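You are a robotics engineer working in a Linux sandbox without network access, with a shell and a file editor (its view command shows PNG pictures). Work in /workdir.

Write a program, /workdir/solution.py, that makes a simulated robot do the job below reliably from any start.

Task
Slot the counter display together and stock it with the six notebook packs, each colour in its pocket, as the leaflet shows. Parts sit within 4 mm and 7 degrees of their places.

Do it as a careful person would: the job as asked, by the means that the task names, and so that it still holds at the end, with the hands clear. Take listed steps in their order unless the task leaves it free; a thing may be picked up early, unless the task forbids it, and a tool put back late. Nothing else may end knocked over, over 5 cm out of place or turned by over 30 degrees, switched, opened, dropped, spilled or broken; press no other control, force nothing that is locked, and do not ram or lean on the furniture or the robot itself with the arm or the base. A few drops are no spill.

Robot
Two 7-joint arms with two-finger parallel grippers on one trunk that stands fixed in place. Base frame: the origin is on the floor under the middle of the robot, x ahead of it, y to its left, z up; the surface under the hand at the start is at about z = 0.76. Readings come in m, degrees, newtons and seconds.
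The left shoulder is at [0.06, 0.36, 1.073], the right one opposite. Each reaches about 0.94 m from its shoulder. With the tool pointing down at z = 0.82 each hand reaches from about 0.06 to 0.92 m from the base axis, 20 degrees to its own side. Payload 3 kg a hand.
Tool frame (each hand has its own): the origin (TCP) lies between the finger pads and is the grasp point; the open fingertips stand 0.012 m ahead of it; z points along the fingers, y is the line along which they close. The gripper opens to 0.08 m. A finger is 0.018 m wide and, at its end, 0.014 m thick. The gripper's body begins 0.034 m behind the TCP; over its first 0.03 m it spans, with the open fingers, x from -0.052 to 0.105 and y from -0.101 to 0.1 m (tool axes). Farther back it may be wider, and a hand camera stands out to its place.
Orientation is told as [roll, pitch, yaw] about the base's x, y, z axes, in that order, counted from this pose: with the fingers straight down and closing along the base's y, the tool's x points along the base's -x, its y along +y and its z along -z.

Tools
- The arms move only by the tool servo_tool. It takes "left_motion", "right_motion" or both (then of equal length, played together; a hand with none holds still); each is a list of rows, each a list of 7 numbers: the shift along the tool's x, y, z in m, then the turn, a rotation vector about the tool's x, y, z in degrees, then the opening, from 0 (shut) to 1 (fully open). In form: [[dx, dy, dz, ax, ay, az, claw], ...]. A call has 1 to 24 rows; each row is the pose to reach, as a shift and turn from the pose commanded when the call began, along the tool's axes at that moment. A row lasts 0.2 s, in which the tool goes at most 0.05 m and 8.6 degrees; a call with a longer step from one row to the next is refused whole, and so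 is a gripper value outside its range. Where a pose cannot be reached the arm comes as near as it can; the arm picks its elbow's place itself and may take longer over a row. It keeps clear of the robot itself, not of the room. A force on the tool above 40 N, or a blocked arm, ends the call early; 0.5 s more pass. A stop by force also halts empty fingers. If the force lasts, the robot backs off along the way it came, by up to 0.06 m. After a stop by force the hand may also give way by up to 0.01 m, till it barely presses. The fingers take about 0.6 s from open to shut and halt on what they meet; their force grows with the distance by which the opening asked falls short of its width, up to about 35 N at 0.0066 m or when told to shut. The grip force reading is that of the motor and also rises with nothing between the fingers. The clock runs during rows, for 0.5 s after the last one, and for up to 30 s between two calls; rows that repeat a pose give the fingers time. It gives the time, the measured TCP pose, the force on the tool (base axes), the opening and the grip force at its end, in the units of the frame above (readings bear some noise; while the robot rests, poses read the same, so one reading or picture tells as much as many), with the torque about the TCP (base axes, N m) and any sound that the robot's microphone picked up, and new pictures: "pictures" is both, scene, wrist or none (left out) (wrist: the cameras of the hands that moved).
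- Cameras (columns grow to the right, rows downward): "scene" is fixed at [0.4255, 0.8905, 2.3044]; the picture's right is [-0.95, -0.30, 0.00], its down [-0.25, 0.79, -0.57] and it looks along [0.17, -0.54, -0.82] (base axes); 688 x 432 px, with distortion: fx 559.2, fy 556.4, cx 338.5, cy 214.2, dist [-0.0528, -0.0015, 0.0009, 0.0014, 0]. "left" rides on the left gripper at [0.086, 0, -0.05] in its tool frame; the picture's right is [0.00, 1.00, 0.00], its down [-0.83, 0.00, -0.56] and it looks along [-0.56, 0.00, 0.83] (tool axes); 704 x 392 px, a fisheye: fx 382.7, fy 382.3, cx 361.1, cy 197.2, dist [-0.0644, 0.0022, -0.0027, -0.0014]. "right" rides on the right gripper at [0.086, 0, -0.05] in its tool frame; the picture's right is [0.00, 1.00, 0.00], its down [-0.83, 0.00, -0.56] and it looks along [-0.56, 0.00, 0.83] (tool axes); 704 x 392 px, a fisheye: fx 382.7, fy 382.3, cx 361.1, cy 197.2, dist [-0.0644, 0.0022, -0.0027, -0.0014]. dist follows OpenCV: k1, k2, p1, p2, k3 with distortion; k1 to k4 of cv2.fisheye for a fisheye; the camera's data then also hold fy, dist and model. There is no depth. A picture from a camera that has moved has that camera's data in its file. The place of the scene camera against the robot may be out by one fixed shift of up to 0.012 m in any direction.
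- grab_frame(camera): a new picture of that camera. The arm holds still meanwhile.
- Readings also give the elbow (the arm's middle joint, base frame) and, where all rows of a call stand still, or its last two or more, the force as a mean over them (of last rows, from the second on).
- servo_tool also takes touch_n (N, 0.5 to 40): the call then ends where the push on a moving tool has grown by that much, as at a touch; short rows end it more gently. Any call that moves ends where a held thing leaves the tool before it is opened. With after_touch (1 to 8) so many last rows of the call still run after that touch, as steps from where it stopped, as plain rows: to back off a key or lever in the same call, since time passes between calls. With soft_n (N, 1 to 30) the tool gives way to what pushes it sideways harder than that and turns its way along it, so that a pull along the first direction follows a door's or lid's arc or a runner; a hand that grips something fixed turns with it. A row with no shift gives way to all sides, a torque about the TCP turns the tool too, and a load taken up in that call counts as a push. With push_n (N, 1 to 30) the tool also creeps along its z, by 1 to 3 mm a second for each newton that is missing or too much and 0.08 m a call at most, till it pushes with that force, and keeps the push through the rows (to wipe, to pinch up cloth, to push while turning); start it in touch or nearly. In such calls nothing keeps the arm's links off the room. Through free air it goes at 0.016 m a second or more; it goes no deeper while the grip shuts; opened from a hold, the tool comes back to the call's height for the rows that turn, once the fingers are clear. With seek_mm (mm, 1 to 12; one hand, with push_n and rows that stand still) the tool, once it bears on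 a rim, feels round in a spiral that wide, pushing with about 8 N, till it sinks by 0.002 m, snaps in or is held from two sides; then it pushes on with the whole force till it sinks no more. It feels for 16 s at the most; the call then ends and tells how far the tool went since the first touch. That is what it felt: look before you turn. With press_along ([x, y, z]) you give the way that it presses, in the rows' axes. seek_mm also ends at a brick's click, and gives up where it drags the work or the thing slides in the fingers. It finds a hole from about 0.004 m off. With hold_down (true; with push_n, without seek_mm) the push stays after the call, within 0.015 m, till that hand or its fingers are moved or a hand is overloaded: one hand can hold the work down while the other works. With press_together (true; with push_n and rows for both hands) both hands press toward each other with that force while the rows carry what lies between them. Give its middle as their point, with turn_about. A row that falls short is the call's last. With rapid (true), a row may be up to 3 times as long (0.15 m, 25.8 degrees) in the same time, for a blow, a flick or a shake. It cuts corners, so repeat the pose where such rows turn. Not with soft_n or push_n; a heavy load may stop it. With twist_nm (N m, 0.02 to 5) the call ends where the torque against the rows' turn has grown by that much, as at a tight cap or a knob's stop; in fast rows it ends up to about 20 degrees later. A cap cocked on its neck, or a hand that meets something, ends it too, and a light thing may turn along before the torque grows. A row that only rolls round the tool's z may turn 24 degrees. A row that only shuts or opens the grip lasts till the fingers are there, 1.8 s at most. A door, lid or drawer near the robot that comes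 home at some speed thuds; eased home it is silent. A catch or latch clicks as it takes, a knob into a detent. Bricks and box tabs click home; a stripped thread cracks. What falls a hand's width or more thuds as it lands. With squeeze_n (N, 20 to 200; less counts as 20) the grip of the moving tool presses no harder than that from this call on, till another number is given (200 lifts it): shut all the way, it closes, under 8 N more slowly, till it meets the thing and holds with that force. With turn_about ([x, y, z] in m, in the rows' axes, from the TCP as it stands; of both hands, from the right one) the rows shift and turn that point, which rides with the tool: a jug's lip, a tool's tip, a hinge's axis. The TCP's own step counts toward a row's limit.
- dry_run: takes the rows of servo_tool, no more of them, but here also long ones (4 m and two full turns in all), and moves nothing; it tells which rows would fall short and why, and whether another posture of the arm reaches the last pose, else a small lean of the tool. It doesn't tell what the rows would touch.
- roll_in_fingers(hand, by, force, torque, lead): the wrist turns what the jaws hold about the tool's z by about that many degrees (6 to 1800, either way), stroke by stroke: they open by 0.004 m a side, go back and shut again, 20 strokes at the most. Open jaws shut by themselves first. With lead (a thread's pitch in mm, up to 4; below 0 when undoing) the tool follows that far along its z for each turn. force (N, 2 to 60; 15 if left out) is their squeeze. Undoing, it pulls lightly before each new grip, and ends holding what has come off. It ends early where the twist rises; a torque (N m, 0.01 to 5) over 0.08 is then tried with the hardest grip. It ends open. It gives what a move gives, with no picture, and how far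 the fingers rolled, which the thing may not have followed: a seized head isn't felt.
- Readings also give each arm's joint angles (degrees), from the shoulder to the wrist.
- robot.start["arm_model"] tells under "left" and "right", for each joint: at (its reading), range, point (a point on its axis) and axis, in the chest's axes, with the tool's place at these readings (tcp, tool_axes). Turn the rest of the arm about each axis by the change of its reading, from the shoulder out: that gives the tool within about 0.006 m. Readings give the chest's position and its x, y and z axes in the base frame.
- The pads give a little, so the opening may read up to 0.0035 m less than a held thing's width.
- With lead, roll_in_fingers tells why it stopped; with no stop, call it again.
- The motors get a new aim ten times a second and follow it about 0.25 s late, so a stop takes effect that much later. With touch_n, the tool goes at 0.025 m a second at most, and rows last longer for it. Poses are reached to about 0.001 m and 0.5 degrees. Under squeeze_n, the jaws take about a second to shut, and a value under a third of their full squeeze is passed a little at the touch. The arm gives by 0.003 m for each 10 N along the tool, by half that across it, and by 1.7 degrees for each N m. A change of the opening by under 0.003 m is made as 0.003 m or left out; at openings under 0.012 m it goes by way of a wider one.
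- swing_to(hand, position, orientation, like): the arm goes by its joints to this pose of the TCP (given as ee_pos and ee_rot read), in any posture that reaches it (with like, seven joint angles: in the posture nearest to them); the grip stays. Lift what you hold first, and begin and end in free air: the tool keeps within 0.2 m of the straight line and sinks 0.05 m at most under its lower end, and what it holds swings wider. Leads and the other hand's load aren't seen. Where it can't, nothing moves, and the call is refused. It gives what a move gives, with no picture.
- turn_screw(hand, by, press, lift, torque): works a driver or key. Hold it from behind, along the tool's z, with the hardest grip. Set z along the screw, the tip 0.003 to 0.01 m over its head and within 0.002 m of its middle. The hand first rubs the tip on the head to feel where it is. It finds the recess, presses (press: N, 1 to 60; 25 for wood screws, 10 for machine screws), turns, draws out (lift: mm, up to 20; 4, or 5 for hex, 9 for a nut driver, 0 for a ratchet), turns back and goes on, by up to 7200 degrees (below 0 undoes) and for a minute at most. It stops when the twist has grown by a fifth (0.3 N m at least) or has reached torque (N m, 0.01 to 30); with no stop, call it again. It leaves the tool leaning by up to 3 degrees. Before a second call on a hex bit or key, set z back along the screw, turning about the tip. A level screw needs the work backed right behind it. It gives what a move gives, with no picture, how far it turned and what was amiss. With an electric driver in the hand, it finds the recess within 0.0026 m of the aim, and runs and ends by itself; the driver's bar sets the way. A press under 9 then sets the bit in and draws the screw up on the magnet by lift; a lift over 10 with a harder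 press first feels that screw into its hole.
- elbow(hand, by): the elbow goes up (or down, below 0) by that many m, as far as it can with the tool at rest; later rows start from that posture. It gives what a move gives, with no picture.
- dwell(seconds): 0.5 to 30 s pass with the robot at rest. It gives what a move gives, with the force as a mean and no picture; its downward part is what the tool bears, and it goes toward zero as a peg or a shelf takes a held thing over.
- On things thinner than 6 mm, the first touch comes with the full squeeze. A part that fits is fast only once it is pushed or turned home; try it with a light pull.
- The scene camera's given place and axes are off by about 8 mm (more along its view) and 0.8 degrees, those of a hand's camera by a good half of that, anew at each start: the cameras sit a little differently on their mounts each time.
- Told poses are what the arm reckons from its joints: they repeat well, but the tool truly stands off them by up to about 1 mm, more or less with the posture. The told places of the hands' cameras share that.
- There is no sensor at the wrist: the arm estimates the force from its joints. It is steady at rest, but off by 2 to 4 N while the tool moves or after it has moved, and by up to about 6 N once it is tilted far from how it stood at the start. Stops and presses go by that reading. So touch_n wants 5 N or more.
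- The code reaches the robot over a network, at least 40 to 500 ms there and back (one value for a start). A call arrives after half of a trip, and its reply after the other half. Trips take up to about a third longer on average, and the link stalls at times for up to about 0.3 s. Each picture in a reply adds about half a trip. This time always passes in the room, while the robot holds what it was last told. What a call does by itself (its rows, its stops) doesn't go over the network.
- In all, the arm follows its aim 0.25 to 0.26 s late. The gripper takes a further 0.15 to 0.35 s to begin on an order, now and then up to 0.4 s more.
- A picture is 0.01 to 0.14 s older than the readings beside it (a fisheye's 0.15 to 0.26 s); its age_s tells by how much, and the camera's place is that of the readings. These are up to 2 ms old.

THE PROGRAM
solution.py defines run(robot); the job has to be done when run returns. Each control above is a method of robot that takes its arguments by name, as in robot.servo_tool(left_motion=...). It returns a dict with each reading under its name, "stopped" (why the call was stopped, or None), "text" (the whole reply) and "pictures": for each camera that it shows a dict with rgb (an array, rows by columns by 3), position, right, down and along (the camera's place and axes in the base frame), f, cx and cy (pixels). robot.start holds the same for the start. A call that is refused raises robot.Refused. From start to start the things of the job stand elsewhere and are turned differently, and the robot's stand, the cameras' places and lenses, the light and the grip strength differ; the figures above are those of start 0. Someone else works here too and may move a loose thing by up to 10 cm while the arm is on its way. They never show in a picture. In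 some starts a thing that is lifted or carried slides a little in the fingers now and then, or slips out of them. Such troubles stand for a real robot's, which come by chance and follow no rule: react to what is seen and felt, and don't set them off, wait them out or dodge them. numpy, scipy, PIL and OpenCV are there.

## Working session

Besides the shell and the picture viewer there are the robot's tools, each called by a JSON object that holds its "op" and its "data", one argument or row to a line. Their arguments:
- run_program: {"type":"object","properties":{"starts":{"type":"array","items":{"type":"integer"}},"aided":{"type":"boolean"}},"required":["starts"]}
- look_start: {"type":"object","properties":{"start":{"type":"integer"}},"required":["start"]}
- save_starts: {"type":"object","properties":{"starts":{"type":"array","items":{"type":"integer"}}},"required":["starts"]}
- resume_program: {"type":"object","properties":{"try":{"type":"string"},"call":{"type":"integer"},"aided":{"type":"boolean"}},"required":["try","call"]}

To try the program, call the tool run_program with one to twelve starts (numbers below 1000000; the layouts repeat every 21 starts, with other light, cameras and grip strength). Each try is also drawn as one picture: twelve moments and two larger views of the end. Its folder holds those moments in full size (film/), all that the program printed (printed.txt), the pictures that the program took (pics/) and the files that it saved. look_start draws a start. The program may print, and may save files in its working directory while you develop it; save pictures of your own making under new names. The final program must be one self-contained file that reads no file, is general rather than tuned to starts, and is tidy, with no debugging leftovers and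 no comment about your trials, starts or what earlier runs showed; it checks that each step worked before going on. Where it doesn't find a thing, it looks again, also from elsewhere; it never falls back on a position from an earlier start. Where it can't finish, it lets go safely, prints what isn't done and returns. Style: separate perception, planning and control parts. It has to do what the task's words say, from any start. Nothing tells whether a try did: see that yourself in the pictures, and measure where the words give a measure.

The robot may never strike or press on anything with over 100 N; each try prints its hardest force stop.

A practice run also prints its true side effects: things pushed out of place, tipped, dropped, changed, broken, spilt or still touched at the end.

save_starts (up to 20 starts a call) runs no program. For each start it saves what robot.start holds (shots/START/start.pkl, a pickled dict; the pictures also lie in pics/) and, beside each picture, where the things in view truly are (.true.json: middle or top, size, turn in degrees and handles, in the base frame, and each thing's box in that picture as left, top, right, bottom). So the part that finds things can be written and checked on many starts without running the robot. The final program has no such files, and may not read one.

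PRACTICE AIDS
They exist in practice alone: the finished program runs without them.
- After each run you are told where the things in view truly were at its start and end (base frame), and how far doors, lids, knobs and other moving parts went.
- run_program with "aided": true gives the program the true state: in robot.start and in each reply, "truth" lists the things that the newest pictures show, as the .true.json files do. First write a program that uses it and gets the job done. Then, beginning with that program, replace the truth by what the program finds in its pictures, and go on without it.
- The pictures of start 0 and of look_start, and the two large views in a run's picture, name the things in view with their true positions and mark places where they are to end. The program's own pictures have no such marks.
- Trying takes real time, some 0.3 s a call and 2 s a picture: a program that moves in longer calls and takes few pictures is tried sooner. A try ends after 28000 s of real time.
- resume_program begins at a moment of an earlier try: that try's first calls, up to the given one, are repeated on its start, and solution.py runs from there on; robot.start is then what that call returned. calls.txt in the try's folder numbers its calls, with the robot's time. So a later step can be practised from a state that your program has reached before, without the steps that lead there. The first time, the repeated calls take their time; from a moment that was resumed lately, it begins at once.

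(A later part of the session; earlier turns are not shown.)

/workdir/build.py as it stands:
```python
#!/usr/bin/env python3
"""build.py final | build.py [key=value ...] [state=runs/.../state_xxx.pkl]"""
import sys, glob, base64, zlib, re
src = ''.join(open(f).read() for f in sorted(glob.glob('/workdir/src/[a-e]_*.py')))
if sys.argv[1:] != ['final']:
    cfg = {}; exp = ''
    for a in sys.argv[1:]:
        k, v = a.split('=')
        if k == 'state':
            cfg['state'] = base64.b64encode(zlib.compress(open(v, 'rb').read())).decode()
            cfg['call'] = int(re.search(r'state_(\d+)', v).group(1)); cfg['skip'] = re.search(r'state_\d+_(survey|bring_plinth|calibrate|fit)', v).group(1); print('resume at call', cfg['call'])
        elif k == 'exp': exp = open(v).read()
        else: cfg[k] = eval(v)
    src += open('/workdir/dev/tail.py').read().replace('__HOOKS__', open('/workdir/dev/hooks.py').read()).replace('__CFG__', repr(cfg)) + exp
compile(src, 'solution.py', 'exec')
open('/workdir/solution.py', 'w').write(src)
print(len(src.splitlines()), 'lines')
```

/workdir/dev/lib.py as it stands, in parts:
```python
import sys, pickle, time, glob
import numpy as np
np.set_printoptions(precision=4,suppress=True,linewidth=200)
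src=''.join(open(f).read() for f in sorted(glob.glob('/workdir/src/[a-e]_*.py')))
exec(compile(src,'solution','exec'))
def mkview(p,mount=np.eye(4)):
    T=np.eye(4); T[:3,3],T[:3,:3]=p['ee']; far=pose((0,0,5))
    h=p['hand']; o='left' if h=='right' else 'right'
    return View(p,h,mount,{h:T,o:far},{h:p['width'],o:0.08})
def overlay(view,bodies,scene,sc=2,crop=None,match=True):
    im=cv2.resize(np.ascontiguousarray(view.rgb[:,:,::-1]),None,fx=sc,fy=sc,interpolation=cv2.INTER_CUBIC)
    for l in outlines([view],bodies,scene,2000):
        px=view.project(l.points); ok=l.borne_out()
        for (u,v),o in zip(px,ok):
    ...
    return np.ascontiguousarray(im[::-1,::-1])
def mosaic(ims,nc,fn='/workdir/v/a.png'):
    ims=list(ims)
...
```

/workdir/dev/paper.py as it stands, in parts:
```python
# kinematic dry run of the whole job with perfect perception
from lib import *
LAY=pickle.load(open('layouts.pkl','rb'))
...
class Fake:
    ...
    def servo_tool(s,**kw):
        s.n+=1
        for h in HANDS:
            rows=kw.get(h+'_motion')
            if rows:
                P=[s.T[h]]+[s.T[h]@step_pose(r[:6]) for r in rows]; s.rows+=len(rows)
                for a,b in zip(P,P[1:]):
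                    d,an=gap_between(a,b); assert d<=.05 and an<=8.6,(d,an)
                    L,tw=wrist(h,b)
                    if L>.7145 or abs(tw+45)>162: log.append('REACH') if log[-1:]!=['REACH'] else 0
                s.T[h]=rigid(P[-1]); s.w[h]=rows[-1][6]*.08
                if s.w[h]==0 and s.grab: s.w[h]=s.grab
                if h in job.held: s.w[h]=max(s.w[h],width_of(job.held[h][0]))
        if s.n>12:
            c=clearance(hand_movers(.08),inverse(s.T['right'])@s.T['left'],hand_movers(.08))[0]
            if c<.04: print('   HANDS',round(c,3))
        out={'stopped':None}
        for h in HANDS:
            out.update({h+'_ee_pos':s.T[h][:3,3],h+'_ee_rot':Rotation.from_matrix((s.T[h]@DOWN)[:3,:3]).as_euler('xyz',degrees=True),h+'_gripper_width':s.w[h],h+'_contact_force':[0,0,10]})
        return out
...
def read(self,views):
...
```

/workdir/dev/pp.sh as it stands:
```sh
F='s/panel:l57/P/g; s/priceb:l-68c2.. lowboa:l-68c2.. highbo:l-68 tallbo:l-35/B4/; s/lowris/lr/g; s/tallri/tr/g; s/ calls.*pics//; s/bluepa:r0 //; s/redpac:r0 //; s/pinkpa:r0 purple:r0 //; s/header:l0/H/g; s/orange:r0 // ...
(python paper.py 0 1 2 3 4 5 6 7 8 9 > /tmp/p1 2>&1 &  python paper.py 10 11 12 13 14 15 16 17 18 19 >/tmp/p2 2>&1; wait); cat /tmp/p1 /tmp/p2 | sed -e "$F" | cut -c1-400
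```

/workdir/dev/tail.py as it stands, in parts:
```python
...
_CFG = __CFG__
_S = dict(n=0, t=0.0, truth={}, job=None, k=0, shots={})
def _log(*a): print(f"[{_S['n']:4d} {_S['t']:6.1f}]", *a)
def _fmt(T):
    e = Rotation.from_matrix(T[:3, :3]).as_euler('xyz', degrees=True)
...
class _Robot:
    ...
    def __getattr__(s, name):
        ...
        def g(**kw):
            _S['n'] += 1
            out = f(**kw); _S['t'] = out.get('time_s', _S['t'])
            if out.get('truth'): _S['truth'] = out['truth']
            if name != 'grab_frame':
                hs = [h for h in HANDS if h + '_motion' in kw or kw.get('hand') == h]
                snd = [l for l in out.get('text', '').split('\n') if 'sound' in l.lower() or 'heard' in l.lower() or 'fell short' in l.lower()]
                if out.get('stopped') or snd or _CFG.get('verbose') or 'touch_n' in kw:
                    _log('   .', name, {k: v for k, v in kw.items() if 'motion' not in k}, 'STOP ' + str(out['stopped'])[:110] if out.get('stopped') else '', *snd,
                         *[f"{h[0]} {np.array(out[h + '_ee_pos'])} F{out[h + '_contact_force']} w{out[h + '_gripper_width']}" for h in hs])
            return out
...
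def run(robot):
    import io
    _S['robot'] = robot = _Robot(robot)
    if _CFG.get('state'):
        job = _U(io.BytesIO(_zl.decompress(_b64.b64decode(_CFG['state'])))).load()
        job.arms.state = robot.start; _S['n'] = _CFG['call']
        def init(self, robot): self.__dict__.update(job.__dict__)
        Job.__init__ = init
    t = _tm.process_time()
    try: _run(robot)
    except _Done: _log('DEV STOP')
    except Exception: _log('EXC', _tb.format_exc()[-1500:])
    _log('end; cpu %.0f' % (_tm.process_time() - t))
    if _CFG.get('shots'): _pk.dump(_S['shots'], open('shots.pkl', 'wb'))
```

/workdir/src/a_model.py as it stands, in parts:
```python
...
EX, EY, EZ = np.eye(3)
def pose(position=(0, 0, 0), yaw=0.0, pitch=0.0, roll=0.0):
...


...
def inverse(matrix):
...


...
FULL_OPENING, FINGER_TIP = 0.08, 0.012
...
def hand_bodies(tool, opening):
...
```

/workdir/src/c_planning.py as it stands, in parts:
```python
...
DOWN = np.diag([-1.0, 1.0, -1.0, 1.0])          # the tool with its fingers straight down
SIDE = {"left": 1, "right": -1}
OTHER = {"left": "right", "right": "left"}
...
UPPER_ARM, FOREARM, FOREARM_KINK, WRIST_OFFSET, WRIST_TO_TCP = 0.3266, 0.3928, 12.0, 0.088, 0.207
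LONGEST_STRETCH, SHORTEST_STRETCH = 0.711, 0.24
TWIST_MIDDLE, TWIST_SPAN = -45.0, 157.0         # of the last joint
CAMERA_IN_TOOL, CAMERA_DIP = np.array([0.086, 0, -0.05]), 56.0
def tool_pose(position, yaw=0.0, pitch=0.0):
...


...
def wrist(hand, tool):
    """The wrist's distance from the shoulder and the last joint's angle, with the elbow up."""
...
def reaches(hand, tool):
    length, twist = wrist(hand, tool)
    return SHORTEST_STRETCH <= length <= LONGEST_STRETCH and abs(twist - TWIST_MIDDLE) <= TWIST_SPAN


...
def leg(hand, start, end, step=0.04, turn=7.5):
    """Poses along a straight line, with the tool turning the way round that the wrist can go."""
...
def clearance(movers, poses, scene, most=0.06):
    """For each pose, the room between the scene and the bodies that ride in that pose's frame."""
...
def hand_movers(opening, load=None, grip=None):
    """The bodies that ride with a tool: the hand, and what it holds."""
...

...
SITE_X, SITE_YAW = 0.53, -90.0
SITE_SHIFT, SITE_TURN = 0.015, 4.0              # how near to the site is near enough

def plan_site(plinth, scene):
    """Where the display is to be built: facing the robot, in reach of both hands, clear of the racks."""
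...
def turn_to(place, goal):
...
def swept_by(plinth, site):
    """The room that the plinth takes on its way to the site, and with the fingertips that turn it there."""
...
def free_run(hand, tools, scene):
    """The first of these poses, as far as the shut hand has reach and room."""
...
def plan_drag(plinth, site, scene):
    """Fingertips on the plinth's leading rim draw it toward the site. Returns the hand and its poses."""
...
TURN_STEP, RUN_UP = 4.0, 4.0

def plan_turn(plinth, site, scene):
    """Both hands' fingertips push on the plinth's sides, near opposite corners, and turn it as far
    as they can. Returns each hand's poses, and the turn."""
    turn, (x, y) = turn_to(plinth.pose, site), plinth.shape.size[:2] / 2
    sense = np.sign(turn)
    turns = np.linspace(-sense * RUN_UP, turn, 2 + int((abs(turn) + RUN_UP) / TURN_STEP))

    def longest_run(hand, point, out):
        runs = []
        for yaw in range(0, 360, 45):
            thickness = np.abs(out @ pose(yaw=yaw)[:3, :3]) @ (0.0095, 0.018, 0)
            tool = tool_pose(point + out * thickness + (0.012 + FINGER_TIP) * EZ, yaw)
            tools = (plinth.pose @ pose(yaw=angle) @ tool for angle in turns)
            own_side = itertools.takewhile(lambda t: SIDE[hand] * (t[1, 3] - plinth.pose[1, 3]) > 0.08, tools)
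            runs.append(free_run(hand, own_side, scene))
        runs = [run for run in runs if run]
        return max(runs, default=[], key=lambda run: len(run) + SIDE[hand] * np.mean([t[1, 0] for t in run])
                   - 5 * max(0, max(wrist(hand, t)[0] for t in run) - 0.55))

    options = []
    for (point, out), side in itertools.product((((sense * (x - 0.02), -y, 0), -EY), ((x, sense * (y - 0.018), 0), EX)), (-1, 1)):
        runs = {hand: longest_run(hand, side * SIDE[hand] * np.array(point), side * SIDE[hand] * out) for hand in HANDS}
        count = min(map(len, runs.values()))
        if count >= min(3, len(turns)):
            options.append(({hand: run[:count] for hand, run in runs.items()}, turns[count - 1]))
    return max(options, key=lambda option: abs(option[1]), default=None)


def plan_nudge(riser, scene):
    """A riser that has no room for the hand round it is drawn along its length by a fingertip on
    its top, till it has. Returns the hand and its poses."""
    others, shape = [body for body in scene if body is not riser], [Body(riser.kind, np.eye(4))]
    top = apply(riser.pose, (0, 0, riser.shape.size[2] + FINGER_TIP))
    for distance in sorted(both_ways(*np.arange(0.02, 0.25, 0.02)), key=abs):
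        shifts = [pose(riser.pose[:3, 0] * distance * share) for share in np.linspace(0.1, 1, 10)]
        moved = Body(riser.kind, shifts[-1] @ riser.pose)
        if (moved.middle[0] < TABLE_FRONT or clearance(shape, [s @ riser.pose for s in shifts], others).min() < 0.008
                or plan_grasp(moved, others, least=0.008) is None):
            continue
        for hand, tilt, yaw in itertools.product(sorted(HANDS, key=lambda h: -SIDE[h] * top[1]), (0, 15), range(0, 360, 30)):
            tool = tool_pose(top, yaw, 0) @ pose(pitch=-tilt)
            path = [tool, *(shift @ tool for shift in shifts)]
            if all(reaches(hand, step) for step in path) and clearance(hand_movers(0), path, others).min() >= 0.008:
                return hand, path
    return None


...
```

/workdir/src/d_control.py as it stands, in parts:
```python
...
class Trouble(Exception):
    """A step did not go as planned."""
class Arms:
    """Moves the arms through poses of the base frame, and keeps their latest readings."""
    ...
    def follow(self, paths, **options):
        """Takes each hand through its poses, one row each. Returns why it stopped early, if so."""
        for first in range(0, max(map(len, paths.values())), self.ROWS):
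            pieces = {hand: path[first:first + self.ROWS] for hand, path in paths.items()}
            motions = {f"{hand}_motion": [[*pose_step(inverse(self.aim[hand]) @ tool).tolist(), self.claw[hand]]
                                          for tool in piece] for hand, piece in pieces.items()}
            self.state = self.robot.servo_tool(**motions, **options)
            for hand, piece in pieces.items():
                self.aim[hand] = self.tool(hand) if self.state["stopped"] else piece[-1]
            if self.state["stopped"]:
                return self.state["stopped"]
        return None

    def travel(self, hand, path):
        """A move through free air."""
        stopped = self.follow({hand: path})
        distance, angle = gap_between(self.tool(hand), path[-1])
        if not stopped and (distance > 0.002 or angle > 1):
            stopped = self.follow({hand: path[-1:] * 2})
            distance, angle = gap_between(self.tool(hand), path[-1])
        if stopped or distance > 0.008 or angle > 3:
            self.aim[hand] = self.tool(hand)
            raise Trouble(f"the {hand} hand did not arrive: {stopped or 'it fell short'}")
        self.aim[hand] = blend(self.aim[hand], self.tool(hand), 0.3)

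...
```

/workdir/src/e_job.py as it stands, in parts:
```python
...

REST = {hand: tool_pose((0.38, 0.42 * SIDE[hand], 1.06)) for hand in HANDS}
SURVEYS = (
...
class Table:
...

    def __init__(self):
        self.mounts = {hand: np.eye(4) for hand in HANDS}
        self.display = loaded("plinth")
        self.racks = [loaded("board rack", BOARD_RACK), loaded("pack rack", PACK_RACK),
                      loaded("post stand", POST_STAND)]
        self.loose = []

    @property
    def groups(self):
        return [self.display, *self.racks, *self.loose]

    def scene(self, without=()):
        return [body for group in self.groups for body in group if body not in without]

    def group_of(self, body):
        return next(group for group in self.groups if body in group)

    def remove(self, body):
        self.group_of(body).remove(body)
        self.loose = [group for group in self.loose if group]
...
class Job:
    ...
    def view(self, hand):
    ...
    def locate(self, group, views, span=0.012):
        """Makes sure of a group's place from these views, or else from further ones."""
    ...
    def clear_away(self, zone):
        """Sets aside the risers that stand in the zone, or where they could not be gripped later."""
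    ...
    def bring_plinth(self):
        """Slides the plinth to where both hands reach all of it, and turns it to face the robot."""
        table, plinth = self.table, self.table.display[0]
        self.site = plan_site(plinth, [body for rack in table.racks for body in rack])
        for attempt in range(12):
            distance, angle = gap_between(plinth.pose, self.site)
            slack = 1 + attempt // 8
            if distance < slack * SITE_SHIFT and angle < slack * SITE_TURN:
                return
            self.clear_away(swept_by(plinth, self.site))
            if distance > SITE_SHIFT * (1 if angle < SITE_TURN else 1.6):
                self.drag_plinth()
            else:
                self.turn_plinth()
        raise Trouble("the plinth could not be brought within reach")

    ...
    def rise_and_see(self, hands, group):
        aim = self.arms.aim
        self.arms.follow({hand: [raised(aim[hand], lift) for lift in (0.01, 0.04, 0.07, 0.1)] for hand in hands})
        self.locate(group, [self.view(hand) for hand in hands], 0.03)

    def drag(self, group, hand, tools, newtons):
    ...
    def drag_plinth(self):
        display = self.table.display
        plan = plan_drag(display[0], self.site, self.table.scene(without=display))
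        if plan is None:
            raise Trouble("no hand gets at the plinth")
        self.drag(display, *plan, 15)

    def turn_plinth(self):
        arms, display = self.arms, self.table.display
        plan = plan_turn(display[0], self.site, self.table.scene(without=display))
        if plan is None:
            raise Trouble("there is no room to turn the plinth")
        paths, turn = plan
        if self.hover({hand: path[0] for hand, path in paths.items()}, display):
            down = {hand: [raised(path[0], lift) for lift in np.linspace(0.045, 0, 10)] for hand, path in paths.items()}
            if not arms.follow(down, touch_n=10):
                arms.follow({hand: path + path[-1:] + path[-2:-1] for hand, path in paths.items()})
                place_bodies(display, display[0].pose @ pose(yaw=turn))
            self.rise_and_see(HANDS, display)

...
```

```bash
cd /workdir/dev; sed -i 's/if s.w\[h\]==0 and s.grab: s.w\[h\]=s.grab/if s.grab: s.w[h]=max(s.w[h],s.grab)/; /import lib; lib.plan_turn/d; /^lib.route=route/d' paper.py
python - <<'EOF'
s=open('paper.py').read()
s=s.replace("from lib import *","exec(open('/workdir/dev/lib.py').read())")
open('paper.py','w').write(s)
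EOF
time OMP_NUM_THREADS=1 bash pp.sh
```

```text
0 [ 0.53 -0.05] tr:r0 lr:l0 dr20 turn8 NOTURN TROUBLE there is no room to turn the plinth | 48 3s
1 [ 0.53 -0.06] lr:r0 lr:l0 dr20 P P S75/0[ lr:l0 priceb:l0 ] P priceb:l-68c1.8 lowboa:l-68c1.8 highbo:l-68 tallbo:l-35 S75/0[ H ] lr:l0 lr:r0 tr:r0 tr:r0 S40/9[ post:r0p42u ] post:r0p30u post:r0p30u H | 424 13s
2 [ 0.53 -0.06] tr:r0 tr:r0 lr:l0 dr20 turn-40 turn-4 NOTURN TROUBLE there is no room to turn the plinth | 67 3s
3 [ 0.53 -0.07] tr:r0 lr:l0 dr20 turn-5 P P S55/0[ lr:l0 priceb:l0 ] P priceb:l-68c1.8 lowboa:l-68c1.8 highbo:l-68 tallbo:l-35 S55/0[ H ] lr:l0 lr:l0 tr:r0 tr:r0 S40/20[ REACH post:r0p66uc2.0 ] post:r0p18u post:r0p24u H | 426 13s
4 [0.53 0.03] tr:r0 lr:l0 dl20 P P S55/0[ lr:l0 priceb:l0 ] P priceb:l-68c1.8 lowboa:l-68c1.8 highbo:l-68 tallbo:l-35 S55/0[ H ] lr:l0 lr:l0 tr:r0 tr:r15 greenp:r34p30d post:r0p12u post:r0p12u H | 411 13s
5 [ 0.53 -0.  ] tr:l0 lr:l-30 dr11 NUDGE60 dr20 NOTURN TROUBLE there is no room to turn the plinth | 48 3s
6 [ 0.53 -0.1 ] tr:r0 lr:l0 lr:l0 dr20 NOTURN TROUBLE there is no room to turn the plinth | 54 2s
7 [ 0.53 -0.06] tr:l0 lr:r0 lr:r0p20u dr20 turn-6 turn-6 P P P priceb:l-68c1.8 lowboa:l-68c1.8 highbo:l-68 S35/0[ H ] tallbo:l-35 S35/0[ H ] lr:r0 lr:r0 tr:r0 tr:r-15 TROUBLE the green pack cannot be gripped where it is | 330 13s
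8 [ 0.53 -0.02] lr:l0 lr:r0 dr20 P P S55/0[ lr:l0 priceb:l0 ] P priceb:l-68c1.8 lowboa:l-68c1.8 highbo:l-68 tallbo:l-35 S55/0[ H ] lr:l0 lr:r0 tr:r0 tr:r0 post:r0p30u post:r0p36u H | 414 16s
9 [ 0.53 -0.06] tr:r0 lr:l0 dr20 turn-12 P P S65/0[ lr:l0 priceb:l0 ] P priceb:l-68c1.8 lowboa:l-68c1.8 highbo:l-68 tallbo:l-35 S65/0[ H ] lr:l0 lr:r0 tr:r0 tr:r0 S40/20[ post:r0p24u ] post:r0p18u post:r0p18u H | 435 13s
10 [0.53 0.07] tr:r0 lr:l0 dl20 NOTURN TROUBLE there is no room to turn the plinth | 41 2s
11 [ 0.53 -0.09] tr:r0 lr:l0 lr:l0 dr11 NUDGE60 tr:r30c1.7 dr20 turn27 NOTURN TROUBLE there is no room to turn the plinth | 77 5s
12 [0.53 0.03] tr:r0 lr:l0 lr:l0 dl20 turn10 P P S65/0[ lr:l0 priceb:l0 ] P priceb:l-68c1.8 lowboa:l-68c1.8 highbo:l-68 tallbo:l-35 S65/0[ H ] lr:l0 lr:l0 tr:r0 tr:r0 S40/20[ post:r0p42dc2.8 ] post:r0p30u post:r0p30u H | 448 13s
13 [0.53 0.04] tr:l0 lr:r0 lr:l0 dl20 P P P priceb:l-68c1.8 lowboa:l-68c1.8 highbo:l-68 S25/0[ H ] tallbo:l-35 lr:l0 lr:l0c1.5 tr:l-30 tr:r15c3.6 S40/20[ post:r0p36u ] post:r0p24u post:r0p24u H | 409 15s
14 [0.53 0.05] tr:l0 lr:r0 lr:r0 dr11 NUDGE60 dl20 NOTURN TROUBLE there is no room to turn the plinth | 62 4s
15 [ 0.53 -0.08] tr:r0 lr:l0 lr:r0p20u dr20 P P S45/0[ priceb:l0 ] P priceb:l-68c1.8 lowboa:l-68c1.8 highbo:l-68 tallbo:l-35 S45/0[ H ] lr:r0 lr:l0c1.8 tr:r0 tr:r-30 S40/13[ post:r0p24u ] post:r0p18u post:r0p18u H | 421 16s
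16 [ 0.53 -0.07] tr:r0 lr:l0 lr:r0 dr20 turn6 P P S65/0[ lr:l0 priceb:l0 ] P priceb:l-68c1.8 lowboa:l-68c1.8 highbo:l-68 tallbo:l-35 S65/0[ H ] lr:l0 lr:l0 tr:r0 tr:r0 S40/20[ REACH post:r0p54u ] REACH post:r0p12u post:r0p12u H | 437 13s
17 [0.53 0.05] lr:r-15 dl20 turn-35 NOTURN TROUBLE there is no room to turn the plinth | 35 2s
18 [0.53 0.03] lr:l0 lr:r0 dr11 NUDGE120 dl20 P P P priceb:l-68c1.8 lowboa:l-68c1.9 highbo:l-68 S25/0[ H ] tallbo:l-35 lr:l-30 lr:r-30c2.2 tr:r0 tr:r-30c1.6 S40/20[ TROUBLE the post cannot be gripped where it is | 342 15s
19 [ 0.53 -0.1 ] tr:r0 lr:l0 lr:l0 dr20 P P S75/0[ lr:l-30 lr:l0 priceb:l0 ] P priceb:l-68c1.8 lowboa:l-68c1.8 highbo:l-68 tallbo:l-35 S75/0[ H ] lr:l0 lr:r-15 tr:r0 tr:r30 greenp:r24 post:r0p24u post:r0p24u H | 442 14s
real	1m40.786s
user	3m11.142s
sys	0m0.372s
```

```bash
cd /workdir; python - <<'EOF'
s=open('src/c_planning.py').read()
a=s.index('def plan_turn('); b=s.index('def plan_nudge(')
s=s[:a]+'''def plan_turn(plinth, site, scene):
    """Both hands' fingertips push on opposite sides of the plinth, and turn it as far as they can.
    Returns each hand's poses, and the turn."""
    turn, half = turn_to(plinth.pose, site), plinth.shape.size / 2
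    sense, movers = np.sign(turn), hand_movers(0.0)
    turns = np.linspace(-sense * RUN_UP, turn, 2 + int((abs(turn) + RUN_UP) / TURN_STEP))
    places = [plinth.pose @ pose(yaw=angle) for angle in turns]

    def runs(hand, out):
        forward = sense * np.cross(out, EZ)
        for share, yaw in itertools.product((1, 0.5, 0), range(0, 360, 45)):
            lever = share * (np.abs(forward) @ half - 0.02)
            away = np.abs(out) @ half + np.abs(out @ pose(yaw=yaw)[:3, :3]) @ (0.0095, 0.018, 0)
            tool = tool_pose(out * away - forward * lever + (0.012 + FINGER_TIP) * EZ, yaw)
            tools = itertools.takewhile(lambda t: SIDE[hand] * (t[1, 3] - plinth.pose[1, 3]) > 0.06,
                                        (place @ tool for place in places))
            run = free_run(hand, tools, scene)
            if len(run) >= min(3, len(turns)):
                yield run, lever

    options = []
    for out in (EX, EY, -EX, -EY):
        for (left, one), (right, two) in itertools.product(runs("left", out), runs("right", -out)):
            count = min(len(left), len(right))
            if one + two > 0.075:
                cameras_out = left[count // 2][1, 0] - right[count // 2][1, 0]
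                options.append((count + 30 * (one + two) + cameras_out, left[:count], right[:count]))
    for _, left, right in sorted(options, key=lambda option: -option[0]):
        if clearance(movers, inverse(right[0]) @ left[0], movers, 0.08)[0] >= 0.07:
            return {"left": left, "right": right}, turns[len(left) - 1]
    return None


'''+s[b:]
open('src/c_planning.py','w').write(s)
EOF
python - <<'EOF'
import numpy as np
# check the lever sense: contact at out*away - forward*lever, force -out
for sense in (1,-1):
    out=np.array([1.,0,0]); forward=sense*np.cross(out,[0,0,1]); p=out*.1-forward*.05
    print(sense,np.cross(p,-out))
EOF
cd dev; OMP_NUM_THREADS=1 python paper.py 0 2 5 | cut -c1-250 & OMP_NUM_THREADS=1 python paper.py 6 10 11 14 17 | cut -c1-250; wait
```

```text
1 [0.   0.   0.05]
-1 [ 0.    0.   -0.05]
0 [ 0.53 -0.05] tallri:r0 lowris:l0 dragr20 turn63 turn4 turn12 turn16 turn4 NOTURN TROUBLE there is no room to turn the plinth | 75 calls 29 pics 5s
2 [ 0.53 -0.06] tallri:r0 tallri:r0 lowris:l0 dragr20 turn-40 turn-36 turn-44 turn-56 panel:l57 panel:l57 SLIDE45/0[ lowris:l0 priceb:l0 ] panel:l57 priceb:l-68c1.8 lowboa:l-68c1.8 highbo:l-68 tallbo:l-35 SLIDE45/0[ header:l0 ] lowris:l0 lowris:l0 ta
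5 [ 0.53 -0.  ] tallri:l0 lowris:l-30 dragr11 NUDGE60 dragr20 turn-44 turn-44 panel:l57 panel:l57 SLIDE55/0[ tallri:l0 priceb:l0 ] panel:l57 priceb:l-68c1.8 lowboa:l-68c1.8 highbo:l-68 tallbo:l-35 SLIDE55/0[ header:l0 ] lowris:l0 lowris:r-15c1.8 tall
6 [ 0.53 -0.1 ] tallri:r0 lowris:l0 lowris:l0 dragr20 NOTURN TROUBLE there is no room to turn the plinth | 54 calls 10 pics 2s
10 [0.53 0.07] tallri:r0 lowris:l0 dragl20 turn-14 panel:l57 panel:l57 SLIDE65/0[ lowris:l30 priceb:l0 ] panel:l57 priceb:l-68c1.8 lowboa:l-68c1.8 highbo:l-68 tallbo:l-35 SLIDE65/0[ header:l0 ] lowris:l0 lowris:l0 tallri:l0 tallri:r0 bluepa:r0 orange
11 [ 0.53 -0.09] tallri:r0 lowris:l0 lowris:l0 dragr11 NUDGE60 tallri:r30c1.7 dragr20 turn47 turn55 turn8 turn12 turn4 turn4 NOTURN TROUBLE there is no room to turn the plinth | 111 calls 37 pics 8s
14 [0.53 0.05] tallri:l0 lowris:r0 lowris:r0 dragr11 NUDGE60 dragl20 turn-3 turn-3 turn-3 panel:l57 panel:l57 SLIDE45/0[ priceb:l0 ] panel:l57 priceb:l-68c1.8 lowboa:l-68c1.8 highbo:l-68 tallbo:l-35 SLIDE45/0[ header:l0 ] lowris:r0 lowris:r0 tallri:l
17 [0.53 0.05] lowris:r-15 dragl20 turn-47 turn-8 panel:l57 panel:l57 SLIDE55/0[ lowris:l0 priceb:l0 ] panel:l57 priceb:l-68c1.8 lowboa:l-68c1.8 highbo:l-68 tallbo:l-35 SLIDE55/0[ header:l0 ] lowris:l0 lowris:r-15 tallri:r0 tallri:r0 bluepa:r0 orange
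```

```bash
cd /workdir; python - <<'EOF'
s=open('src/c_planning.py').read()
s=s.replace("SITE_SHIFT, SITE_TURN = 0.015, 4.0 ","SITE_SHIFT, SITE_TURN = 0.015, 6.0 ")
open('src/c_planning.py','w').write(s)
s=open('src/e_job.py').read()
s=s.replace('''        plan = plan_turn(display[0], self.site, self.table.scene(without=display))
        if plan is None:
            raise Trouble("there is no room to turn the plinth")
        paths, turn = plan
''','''        plan = plan_turn(display[0], self.site, self.table.racked)
        if plan is None:
            raise Trouble("there is no room to turn the plinth")
        paths, turn = plan
        hands = [body for path in paths.values() for tool in path[::-2] + path[:1] for body in hand_bodies(tool, 0)]
        self.clear_away(swept_by(display[0], self.site) + hands)
''')
s=s.replace('''            self.clear_away(swept_by(plinth, self.site))
            if distance''','''            if distance''')
s=s.replace('''        display = self.table.display
        plan = plan_drag(''','''        display = self.table.display
        self.clear_away(swept_by(display[0], self.site))
        plan = plan_drag(''')
s=s.replace("plan_site(plinth, [body for rack in table.racks for body in rack])","plan_site(plinth, table.racked)")
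s=s.replace('''    def scene(self, without=()):''','''    @property
    def racked(self):
        return [body for rack in self.racks for body in rack]

    def scene(self, without=()):''')
open('src/e_job.py','w').write(s)
EOF
cd dev; OMP_NUM_THREADS=1 python paper.py 0 2 5 7 9 | cut -c1-200 & OMP_NUM_THREADS=1 python paper.py 6 10 11 14 17 | cut -c1-200; wait
```

```text
0 [ 0.53 -0.05] tallri:r0 lowris:l0 dragr20 turn63 tallri:r0 turn4 turn12 turn47 tallri:r0 turn8 panel:l57 panel:l57 SLIDE55/0[ lowris:l15 priceb:l0 ] panel:l57 priceb:l-68c1.8 lowboa:l-68c1.8 highbo:
2 [ 0.53 -0.06] tallri:r0 tallri:r0 lowris:l0 dragr20 turn-40 turn-52 tallri:r0 tallri:r0 turn-32 turn-52 panel:l57 panel:l57 SLIDE45/0[ lowris:l0 priceb:l0 ] panel:l57 priceb:l-68c1.8 lowboa:l-68c1.8
5 [ 0.53 -0.  ] tallri:l0 lowris:l-30 dragr11 NUDGE60 dragr20 turn-44 turn-44 panel:l57 panel:l57 SLIDE55/0[ tallri:l0 priceb:l0 ] panel:l57 priceb:l-68c1.8 lowboa:l-68c1.8 highbo:l-68 tallbo:l-35 SLI
7 [ 0.53 -0.06] tallri:l0 lowris:r0 lowris:r0p20u dragr20 turn-12 tallri:l0 panel:l57 panel:l57 panel:l57 priceb:l-68c1.8 lowboa:l-68c1.8 highbo:l-68 SLIDE35/0[ header:l0 ] tallbo:l-35 SLIDE35/0[ head
9 [ 0.53 -0.06] tallri:r0 lowris:l0 dragr20 turn-12 panel:l57 panel:l57 SLIDE65/0[ lowris:l0 priceb:l0 ] panel:l57 priceb:l-68c1.8 lowboa:l-68c1.8 highbo:l-68 tallbo:l-35 SLIDE65/0[ header:l0 ] lowris
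   HANDS -0.025
   HANDS -0.022
   HANDS -0.022
   HANDS -0.022
   HANDS -0.005
   HANDS -0.005
   HANDS -0.005
   HANDS -0.022
   HANDS -0.022
6 [ 0.53 -0.1 ] tallri:r0 lowris:l0 lowris:l0 dragr20 turn27 tallri:l0 panel:l57 panel:l57 SLIDE55/0[ lowris:l30 priceb:l0 ] panel:l57 priceb:l-68c1.8 lowboa:l-68c1.8 highbo:l-68 tallbo:l-35 SLIDE55/0
10 [0.53 0.07] tallri:r0 lowris:l0 dragl20 turn-14 panel:l57 panel:l57 SLIDE65/0[ lowris:l30 priceb:l0 ] panel:l57 priceb:l-68c1.8 lowboa:l-68c1.8 highbo:l-68 tallbo:l-35 SLIDE65/0[ header:l0 ] lowris
11 [ 0.53 -0.09] tallri:r0 lowris:l0 lowris:l0 dragr11 NUDGE60 tallri:r30c1.7 dragr20 turn47 turn55 turn8 turn12 turn39 tallri:r0 turn16 panel:l57 panel:l57 SLIDE65/0[ lowris:l0 priceb:l0 ] panel:l57 
14 [0.53 0.05] tallri:l0 lowris:r0 lowris:r0 dragr11 NUDGE60 dragl20 turn-3 turn-3 turn-3 tallri:l0 panel:l57 panel:l57 SLIDE45/0[ priceb:l-35 ] panel:l57 priceb:l-68c1.8 lowboa:l-68c1.8 highbo:l-68 t
17 [0.53 0.05] lowris:r-15 dragl20 turn-47 tallri:l0 turn-8 panel:l57 panel:l57 SLIDE55/0[ lowris:l0 priceb:l0 ] panel:l57 priceb:l-68c1.8 lowboa:l-68c1.8 highbo:l-68 tallbo:l-35 SLIDE55/0[ header:l0 
```

```bash
cd /workdir; sed -i 's/options.append((count + 30 \* (one + two) + cameras_out/options.append((3 * count + 30 * (one + two) + cameras_out/' src/c_planning.py
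cd dev; sed -i "s/if c<.04: print('   HANDS',round(c,3))/if c<.04: log.append('HANDS%.0f'%(c*1e3))/" paper.py;  OMP_NUM_THREADS=1 python paper.py 0 2 5 7 9 | cut -c1-150 & OMP_NUM_THREADS=1 python paper.py 6 10 11 14 17 | cut -c1-600 | sed 's/panel:l57/P/g; s/lowboa.*//'; wait
```

```text
0 [ 0.53 -0.05] tallri:r0 lowris:l0 dragr20 turn67 tallri:r0 turn16 turn43 tallri:r0 turn8 panel:l57 panel:l57 SLIDE55/0[ lowris:l15 priceb:l0 ] panel
2 [ 0.53 -0.06] tallri:r0 tallri:r0 lowris:l0 dragr20 turn-40 turn-52 tallri:r0 tallri:r0 turn-32 turn-52 panel:l57 panel:l57 SLIDE45/0[ lowris:l0 pri
5 [ 0.53 -0.  ] tallri:l0 lowris:l-30 dragr11 NUDGE60 dragr20 turn-44 turn-44 panel:l57 panel:l57 SLIDE55/0[ tallri:l0 priceb:l0 ] panel:l57 priceb:l-
7 [ 0.53 -0.06] tallri:l0 lowris:r0 lowris:r0p20u dragr20 turn-12 tallri:l0 panel:l57 panel:l57 panel:l57 priceb:l-68c1.8 lowboa:l-68c1.8 highbo:l-68 
9 [ 0.53 -0.06] tallri:r0 lowris:l0 dragr20 turn-12 panel:l57 panel:l57 SLIDE65/0[ lowris:l0 priceb:l0 ] panel:l57 priceb:l-68c1.8 lowboa:l-68c1.8 hig
6 [ 0.53 -0.1 ] tallri:r0 lowris:l0 lowris:l0 dragr20 turn27 HANDS-25 HANDS-22 HANDS-22 HANDS-22 HANDS-5 HANDS-5 HANDS-5 tallri:l0 HANDS-22 HANDS-22 P P SLIDE55/0[ lowris:l30 priceb:l0 ] P priceb:l-68c1.8 
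10 [0.53 0.07] tallri:r0 lowris:l0 dragl20 turn-14 P P SLIDE65/0[ lowris:l30 priceb:l0 ] P priceb:l-68c1.8 
11 [ 0.53 -0.09] tallri:r0 lowris:l0 lowris:l0 dragr11 NUDGE60 tallri:r30c1.7 dragr20 turn47 turn59 turn16 turn43 tallri:r0 turn12 P P SLIDE65/0[ lowris:l0 priceb:l0 ] P priceb:l-68c1.8 
14 [0.53 0.05] tallri:l0 lowris:r0 lowris:r0 dragr11 NUDGE60 dragl20 turn-13 tallri:l30p20d tallri:l0 P P SLIDE45/0[ tallri:l0 priceb:l0 ] P priceb:l-68c1.8 
17 [0.53 0.05] lowris:r-15 dragl20 turn-47 tallri:l0 turn-12 P P SLIDE55/0[ lowris:l0 priceb:l0 ] P priceb:l-68c1.8 
```

```bash
cd /workdir; python - <<'EOF'
s=open('src/c_planning.py').read()
s=s.replace('''    return SHORTEST_STRETCH <= length <= LONGEST_STRETCH and abs(twist - TWIST_MIDDLE) <= TWIST_SPAN
''','''    return (SHORTEST_STRETCH <= length <= LONGEST_STRETCH and abs(twist - TWIST_MIDDLE) <= TWIST_SPAN
            and -SIDE[hand] * tool[1, 3] <= FARTHEST_ACROSS)
''').replace("LONGEST_STRETCH, SHORTEST_STRETCH = 0.711, 0.24\n","LONGEST_STRETCH, SHORTEST_STRETCH, FARTHEST_ACROSS = 0.711, 0.24, 0.28\n")
open('src/c_planning.py','w').write(s)
s=open('src/e_job.py').read()
s=s.replace("tool_pose((0.38, 0.42 * SIDE[hand], 1.06))","tool_pose((0.38, 0.57 * SIDE[hand], 1.06))")
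open('src/e_job.py','w').write(s)
EOF
python build.py overlays=1 stages=4 state=runs/006_start0/state_0014_bring_plinth.pkl
```

```text
resume at call 14
1894 lines
```

{"op": "resume_program", "data": {
  "try": "006_start0",
  "call": 14
}}

```text
start 0: the program ran to its end; ended at 106 s after 39 calls; force stops 0; side effects: none; picture: runs/009_start0/film.png
truly, at the start (base frame, m): display plinth middle [0.747, -0.062, 0.773], turned 136.0 degrees; stepped side panel middle [0.78, 0.274, 0.842], turned -90.0 degrees; stepped side panel middle [0.82, 0.274, 0.842], turned -90.0 degrees; stepped side panel middle [0.86, 0.274, 0.842], turned -90.0 degrees; price board middle [0.62, 0.265, 0.788], turned -90.0 degrees; low cross board middle [0.7, 0.265, 0.803], turned -90.0 degrees; high cross board middle [0.74, 0.265, 0.818], turned -90.0 degrees; tall cross board middle [0.9, 0.265, 0.833], turned -90.0 degrees; low riser middle [0.542, 0.264, 0.775], turned 112.0 degrees; low riser middle [0.481, 0.075, 0.775], turned 63.0 degrees; tall riser middle [0.506, -0.312, 0.79], turned -153.0 degrees; tall riser middle [0.435, -0.107, 0.79], turned -162.0 degrees; blue notebook pack middle [0.756, -0.438, 0.839], turned -85.0 degrees; orange notebook pack middle [0.804, -0.303, 0.839], turned -85.0 degrees; red notebook pack middle [0.684, -0.314, 0.839], turned -85.0 degrees; green notebook pack middle [0.816, -0.432, 0.839], turned -85.0 degrees
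truly, at the end (base frame, m): display plinth middle [0.544, -0.05, 0.773], turned 136.0 degrees; stepped side panel middle [0.78, 0.274, 0.842], turned -90.0 degrees; stepped side panel middle [0.82, 0.274, 0.842], turned -90.0 degrees; stepped side panel middle [0.86, 0.274, 0.842], turned -90.0 degrees; price board middle [0.62, 0.265, 0.788], turned -90.0 degrees; low cross board middle [0.7, 0.265, 0.803], turned -90.0 degrees; high cross board middle [0.74, 0.265, 0.818], turned -90.0 degrees; tall cross board middle [0.9, 0.265, 0.833], turned -90.0 degrees; low riser middle [0.542, 0.264, 0.775], turned 112.0 degrees; low riser middle [0.416, 0.221, 0.775], turned 0.0 degrees; tall riser middle [0.506, -0.312, 0.79], turned -153.0 degrees; tall riser middle [0.39, -0.404, 0.79], turned -90.0 degrees; blue notebook pack middle [0.756, -0.438, 0.839], turned -85.0 degrees; orange notebook pack middle [0.804, -0.303, 0.839], turned -85.0 degrees; red notebook pack middle [0.684, -0.314, 0.839], turned -85.0 degrees; green notebook pack middle [0.816, -0.432, 0.839], turned -85.0 degrees
0 0.00 0.00) True w 0.0289
[  25   45.1]    . servo_tool {'touch_n': 8.0}  r [ 0.3906 -0.4038  0.819 ] F[2.3, 0.7, 5.3] w0.0289
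[  25   45.1]   lower 17.0 left 1.3
[  33   60.4]    . servo_tool {'touch_n': 8}  l [0.4788 0.0758 0.7892] F[-0.7, -0.4, -0.1] w0.041
[  35   64.0]  close_on low riser left (0.0 0.0 29.0 | 0.00 0.00 0.00) True w 0.0292
[  38   72.5]    . servo_tool {'touch_n': 8.0} STOP stopped in row 15 (left hand): the force on the tool changed by as much as was asked; the commanded pose now l l [0.4154 0.2215 0.7892] F[-0.5, 0.3, -0.9] w0.0292
[  38   72.5]   lower 17.0 left 3.1
[  40   75.8]  drag plinth right 20 (623.9 -54.9 798.0 | 0.00 0.00 90.00) (408.6 -43.7 798.0 | 0.00 0.00 90.00)
[  45   87.5]   confirm plinth True (-2.01 -0.21 0.00 | -0.00 -0.00 0.05) sup 0.88
[  47   91.5]    . servo_tool {'touch_n': 6} STOP stopped in row 8 (right hand): the force on the tool changed by as much as was asked; the commanded pose now l r [ 0.6231 -0.0548  0.7981] F[0.5, -0.4, 1.7] w0.0
[  47   91.5]   lower 12.0 left 7.0
[  50   99.0]   confirm plinth True (-4.88 -3.60 -0.00 | -0.00 -0.00 -0.55) sup 0.98
[  50   99.0]  dragged to (544.0 -50.5 760.0 | 0.00 0.00 135.67)
[  50   99.0]  turn
[  53  106.0] EXC Traceback (most recent call last):
  File "solution.py", line 1890, in run
    try: _run(robot)
         ~~~~^^^^^^^
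  File "solution.py", line 1782, in run
    stage()
    ~~~~~^^
  File "solution.py", line 1855, in g
    return f(s, *a, **k)
  File "solution.py", line 1832, in g
    r = f(self, *a, **k)
  File "solution.py", line 1548, in bring_plinth
    self.turn_plinth()
    ~~~~~~~~~~~~~~~~^^
  File "solution.py", line 1832, in g
    r = f(self, *a, **k)
  File "solution.py", line 1597, in turn_plinth
    self.clear_away(swept_by(display[0], self.site) + hands)
    ~~~~~~~~~~~~~~~^^^^^^^^^^^^^^^^^^^^^^^^^^^^^^^^^^^^^^^^^
  File "solution.py", line 1521, in clear_away
    hand = self.take(riser, lambda: plan(riser))
  File "solution.py", line 1434, in take
    views = [self.look_from(hand, above)]
             ~~~~~~~~~~~~~~^^^^^^^^^^^^^
  File "solution.py", line 1382, in look_from
    self.go(hand, tool)
    ~~~~~~~^^^^^^^^^^^^
  File "solution.py", line 1378, in go
    self.arms.travel(hand, path)
    ~~~~~~~~~~~~~~~~^^^^^^^^^^^^
  File "solution.py", line 1188, in travel
    raise Trouble(f"the {hand} hand did not arrive: {stopped or 'it fell short'}")
<run_path>.Trouble: the right hand did not arrive: it fell short

[  53  106.0] end; cpu 3
```

```bash
cd /workdir; cat >> dev/hooks.py <<'EOF'
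_travel = Arms.travel
def _trav(s, hand, path, *a, **k):
    start = s.aim[hand]; q = s.state[hand + '_joint angles']
    try: return _travel(s, hand, path, *a, **k)
    except Trouble:
        _log('TRAVEL FAIL', hand, _fmt(start @ DOWN), '->', _fmt(path[-1] @ DOWN), 'at', _fmt(s.tool(hand) @ DOWN), 'q', q, '->', s.state[hand + '_joint angles'], 'wrist', wrist(hand, start), wrist(hand, path[-1]), 'other', _fmt(s.tool(OTHER[hand]) @ DOWN), '\n', s.state['text'][:300])
        raise
Arms.travel = _trav
EOF
python build.py overlays=1 stages=4 state=runs/006_start0/state_0014_bring_plinth.pkl
```

```text
resume at call 14
1902 lines
```

{"op": "resume_program", "data": {
  "try": "006_start0",
  "call": 14
}}

```text
start 0: the program ran to its end; ended at 103 s after 38 calls; force stops 0; side effects: none; picture: runs/010_start0/film.png
truly, at the start (base frame, m): display plinth middle [0.747, -0.062, 0.773], turned 136.0 degrees; stepped side panel middle [0.78, 0.274, 0.842], turned -90.0 degrees; stepped side panel middle [0.82, 0.274, 0.842], turned -90.0 degrees; stepped side panel middle [0.86, 0.274, 0.842], turned -90.0 degrees; price board middle [0.62, 0.265, 0.788], turned -90.0 degrees; low cross board middle [0.7, 0.265, 0.803], turned -90.0 degrees; high cross board middle [0.74, 0.265, 0.818], turned -90.0 degrees; tall cross board middle [0.9, 0.265, 0.833], turned -90.0 degrees; low riser middle [0.542, 0.264, 0.775], turned 112.0 degrees; low riser middle [0.481, 0.075, 0.775], turned 63.0 degrees; tall riser middle [0.506, -0.312, 0.79], turned -153.0 degrees; tall riser middle [0.435, -0.107, 0.79], turned -162.0 degrees; blue notebook pack middle [0.756, -0.438, 0.839], turned -85.0 degrees; orange notebook pack middle [0.804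, -0.303, 0.839], turned -85.0 degrees; red notebook pack middle [0.684, -0.314, 0.839], turned -85.0 degrees; green notebook pack middle [0.816, -0.432, 0.839], turned -85.0 degrees
truly, at the end (base frame, m): display plinth middle [0.54, -0.051, 0.773], turned 136.0 degrees; stepped side panel middle [0.78, 0.274, 0.842], turned -90.0 degrees; stepped side panel middle [0.82, 0.274, 0.842], turned -90.0 degrees; stepped side panel middle [0.86, 0.274, 0.842], turned -90.0 degrees; price board middle [0.62, 0.265, 0.788], turned -90.0 degrees; low cross board middle [0.7, 0.265, 0.803], turned -90.0 degrees; high cross board middle [0.74, 0.265, 0.818], turned -90.0 degrees; tall cross board middle [0.9, 0.265, 0.833], turned -90.0 degrees; low riser middle [0.542, 0.264, 0.775], turned 112.0 degrees; low riser middle [0.416, 0.221, 0.775], turned 0.0 degrees; tall riser middle [0.506, -0.312, 0.79], turned -153.0 degrees; tall riser middle [0.391, -0.404, 0.79], turned -90.0 degrees; blue notebook pack middle [0.756, -0.438, 0.839], turned -85.0 degrees; orange notebook pack middle [0.804, -0.303, 0.839], turned -85.0 degrees; red notebook pack middle [0.684, -0.314, 0.839], turned -85.0 degrees; green notebook pack middle [0.816, -0.432, 0.839], turned -85.0 degrees
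): the force on the tool changed by as much as was asked; the commanded pose now  r [ 0.6242 -0.0552  0.7983] F[1.1, -0.9, 0.9] w0.0
[  46   89.2]   lower 12.0 left 6.4
[  49   95.9]   confirm plinth True (-1.66 -1.88 0.00 | 0.00 0.00 -0.17) sup 0.98
[  49   95.9]  dragged to (540.1 -50.9 760.0 | 0.00 0.00 136.01)
[  49   95.9]  turn
[  52  102.8] TRAVEL FAIL right (414.6 -43.6 898.1 | -0.50 -0.30 90.00) -> (504.7 -312.6 884.0 | -0.00 0.00 26.46) at (499.5 -313.0 877.6 | 0.00 0.30 26.50) q [28.5, 5.2, 13.4, 143.1, -2.2, 31.9, -46.4] -> [10.2, 3.3, -4.1, 148.4, 0.3, 28.7, -20.6] wrist (np.float64(0.3864349419337143), np.float64(-48.03653642301089)) (np.float64(0.35962747116907834), np.float64(-20.371773348591006)) other (381.5 570.6 1059.3 | -0.20 -0.10 -0.30) 
 time_s: 102.8
left_ee_pos: [0.3815, 0.5706, 1.0593]
left_ee_rot: [-0.2, -0.1, -0.3]
left_contact_force: [-0.8, -0.9, -1.4]
left_mean force: [-0.84, -1.08, -1.23]
left_wrist_torque: [0.08, 0.12, -0.09]
left_gripper_width: 0.041
left_gripper_force: 0.1
left_joint angles: [-20.2, -28.8, -12.4, 148.6, -
[  52  102.8] EXC Traceback (most recent call last):
  File "solution.py", line 1898, in run
    try: _run(robot)
         ~~~~^^^^^^^
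  File "solution.py", line 1782, in run
    stage()
    ~~~~~^^
  File "solution.py", line 1855, in g
    return f(s, *a, **k)
  File "solution.py", line 1832, in g
    r = f(self, *a, **k)
  File "solution.py", line 1548, in bring_plinth
    self.turn_plinth()
    ~~~~~~~~~~~~~~~~^^
  File "solution.py", line 1832, in g
    r = f(self, *a, **k)
  File "solution.py", line 1597, in turn_plinth
    self.clear_away(swept_by(display[0], self.site) + hands)
    ~~~~~~~~~~~~~~~^^^^^^^^^^^^^^^^^^^^^^^^^^^^^^^^^^^^^^^^^
  File "solution.py", line 1521, in clear_away
    hand = self.take(riser, lambda: plan(riser))
  File "solution.py", line 1434, in take
    views = [self.look_from(hand, above)]
             ~~~~~~~~~~~~~~^^^^^^^^^^^^^
  File "solution.py", line 1382, in look_from
    self.go(hand, tool)
    ~~~~~~~^^^^^^^^^^^^
  File "solution.py", line 1378, in go
    self.arms.travel(hand, path)
    ~~~~~~~~~~~~~~~~^^^^^^^^^^^^
  File "solution.py", line 1867, in _trav
    try: return _travel(s, hand, path, *a, **k)
                ~~~~~~~^^^^^^^^^^^^^^^^^^^^^^^^
  File "solution.py", line 1188, in travel
    raise Trouble(f"the {hand} hand did not arrive: {stopped or 'it fell short'}")
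<run_path>.Trouble: the right hand did not arrive: it fell short

[  52  102.8] end; cpu 3
```

```bash
cd /workdir; grep -A3 "TRAVEL FAIL" runs/010_start0/printed.txt
```

```text
[  52  102.8] TRAVEL FAIL right (414.6 -43.6 898.1 | -0.50 -0.30 90.00) -> (504.7 -312.6 884.0 | -0.00 0.00 26.46) at (499.5 -313.0 877.6 | 0.00 0.30 26.50) q [28.5, 5.2, 13.4, 143.1, -2.2, 31.9, -46.4] -> [10.2, 3.3, -4.1, 148.4, 0.3, 28.7, -20.6] wrist (np.float64(0.3864349419337143), np.float64(-48.03653642301089)) (np.float64(0.35962747116907834), np.float64(-20.371773348591006)) other (381.5 570.6 1059.3 | -0.20 -0.10 -0.30) 
 time_s: 102.8
left_ee_pos: [0.3815, 0.5706, 1.0593]
left_ee_rot: [-0.2, -0.1, -0.3]
```

```bash
cd /workdir; python - <<'EOF'
import pickle
s=pickle.load(open('shots/0/start.pkl','rb'))
for h in ('left','right'):
    m=s['arm_model'][h]
    print(m if h=='right' else '')
EOF
tail -30 runs/010_start0/printed.txt | head -5; grep -A22 "TRAVEL FAIL" runs/010_start0/printed.txt | tail -12
```

```text
{'at': [10.29, -0.81, 4.31, 121.59, 0.03, 59.24, 14.57], 'range': [[-164.0, 164.0], [-99.0, 99.0], [-164.0, 164.0], [6.0, 174.0], [-164.0, 164.0], [-33.0, 179.0], [-209.0, 119.0]], 'point': [[0.06, -0.36, 0.0], [0.06, -0.36, 0.0], [0.0556, -0.3608, 0.316], [0.1354, -0.34, 0.3171], [0.4956, -0.2464, 0.1915], [0.4956, -0.2464, 0.1915], [0.5807, -0.2243, 0.0845]], 'axis': [[0.0, 0.0, 1.0], [-0.1785, 0.9839, 0.0], [-0.0139, -0.0025, 0.9999], [-0.252, 0.9677, -0.0011], [0.8316, 0.216, -0.5117], [-0.2517, 0.9678, -0.0006], [-0.0002, -0.0006, -1.0]], 'slides': [False, False, False, False, False, False, False], 'tcp': [0.5807, -0.2243, -0.0155], 'tool_axes': [[-1.0, -0.0001, 0.0002], [-0.0001, 1.0, -0.0006], [-0.0002, -0.0006, -1.0]]}
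    return f(s, *a, **k)
  File "solution.py", line 1832, in g
    r = f(self, *a, **k)
  File "solution.py", line 1548, in bring_plinth
    self.turn_plinth()
  File "solution.py", line 1898, in run
    try: _run(robot)
         ~~~~^^^^^^^
  File "solution.py", line 1782, in run
    stage()
    ~~~~~^^
  File "solution.py", line 1855, in g
    return f(s, *a, **k)
  File "solution.py", line 1832, in g
    r = f(self, *a, **k)
  File "solution.py", line 1548, in bring_plinth
    self.turn_plinth()
```

```bash
cd /workdir; python - <<'EOF'
s=open('src/d_control.py').read()
s=s.replace('''            stopped = self.follow({hand: path[-1:] * 2})
''','''            self.aim[hand] = self.tool(hand)
            stopped = self.follow({hand: leg(hand, self.aim[hand], path[-1]) + path[-1:]})
''')
open('src/d_control.py','w').write(s)
s=open('src/e_job.py').read()
s=s.replace('''for hand in hands})
        self.locate(group, [self.view(hand) for hand in hands], 0.03)''','''for hand in hands})
        aim.update({hand: self.arms.tool(hand) for hand in hands})
        self.locate(group, [self.view(hand) for hand in hands], 0.03)''')
open('src/e_job.py','w').write(s)
s=open('dev/tail.py').read()
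s=s.replace("'STOP ' + str(out['stopped'])[:110]","'STOP ' + str(out['stopped']).replace('the force on the tool changed by as much as was asked', 'touch').replace('stopped in ', '')[:_CFG.get('stoplen', 60)]")
open('dev/tail.py','w').write(s)
s=open('dev/tail.py').read()
s=s.replace("_tb.format_exc()[-1500:]","'\\n'.join(l for l in _tb.format_exc().split('\\n') if ('File' in l and not l.endswith(' in g')) or l[:1] not in ' ')[-700:]")
s=s.replace("    _log('end; cpu","    if _CFG.get('quiet', 1): print('\\n' * 1500 + _S.get('last', ''))\n    _log('end; cpu")
s=s.replace("def _log(*a): print(f\"[{_S['n']:4d} {_S['t']:6.1f}]\", *a)","def _log(*a):\n    line = ' '.join(map(str, (f\"[{_S['n']:4d} {_S['t']:6.1f}]\", *a))); print(line); _S['last'] = line[-160:]")
open('dev/tail.py','w').write(s)
EOF
python build.py overlays=1 stages=5 stoplen=300 state=runs/006_start0/state_0014_bring_plinth.pkl
```

```text
resume at call 14
1906 lines
```

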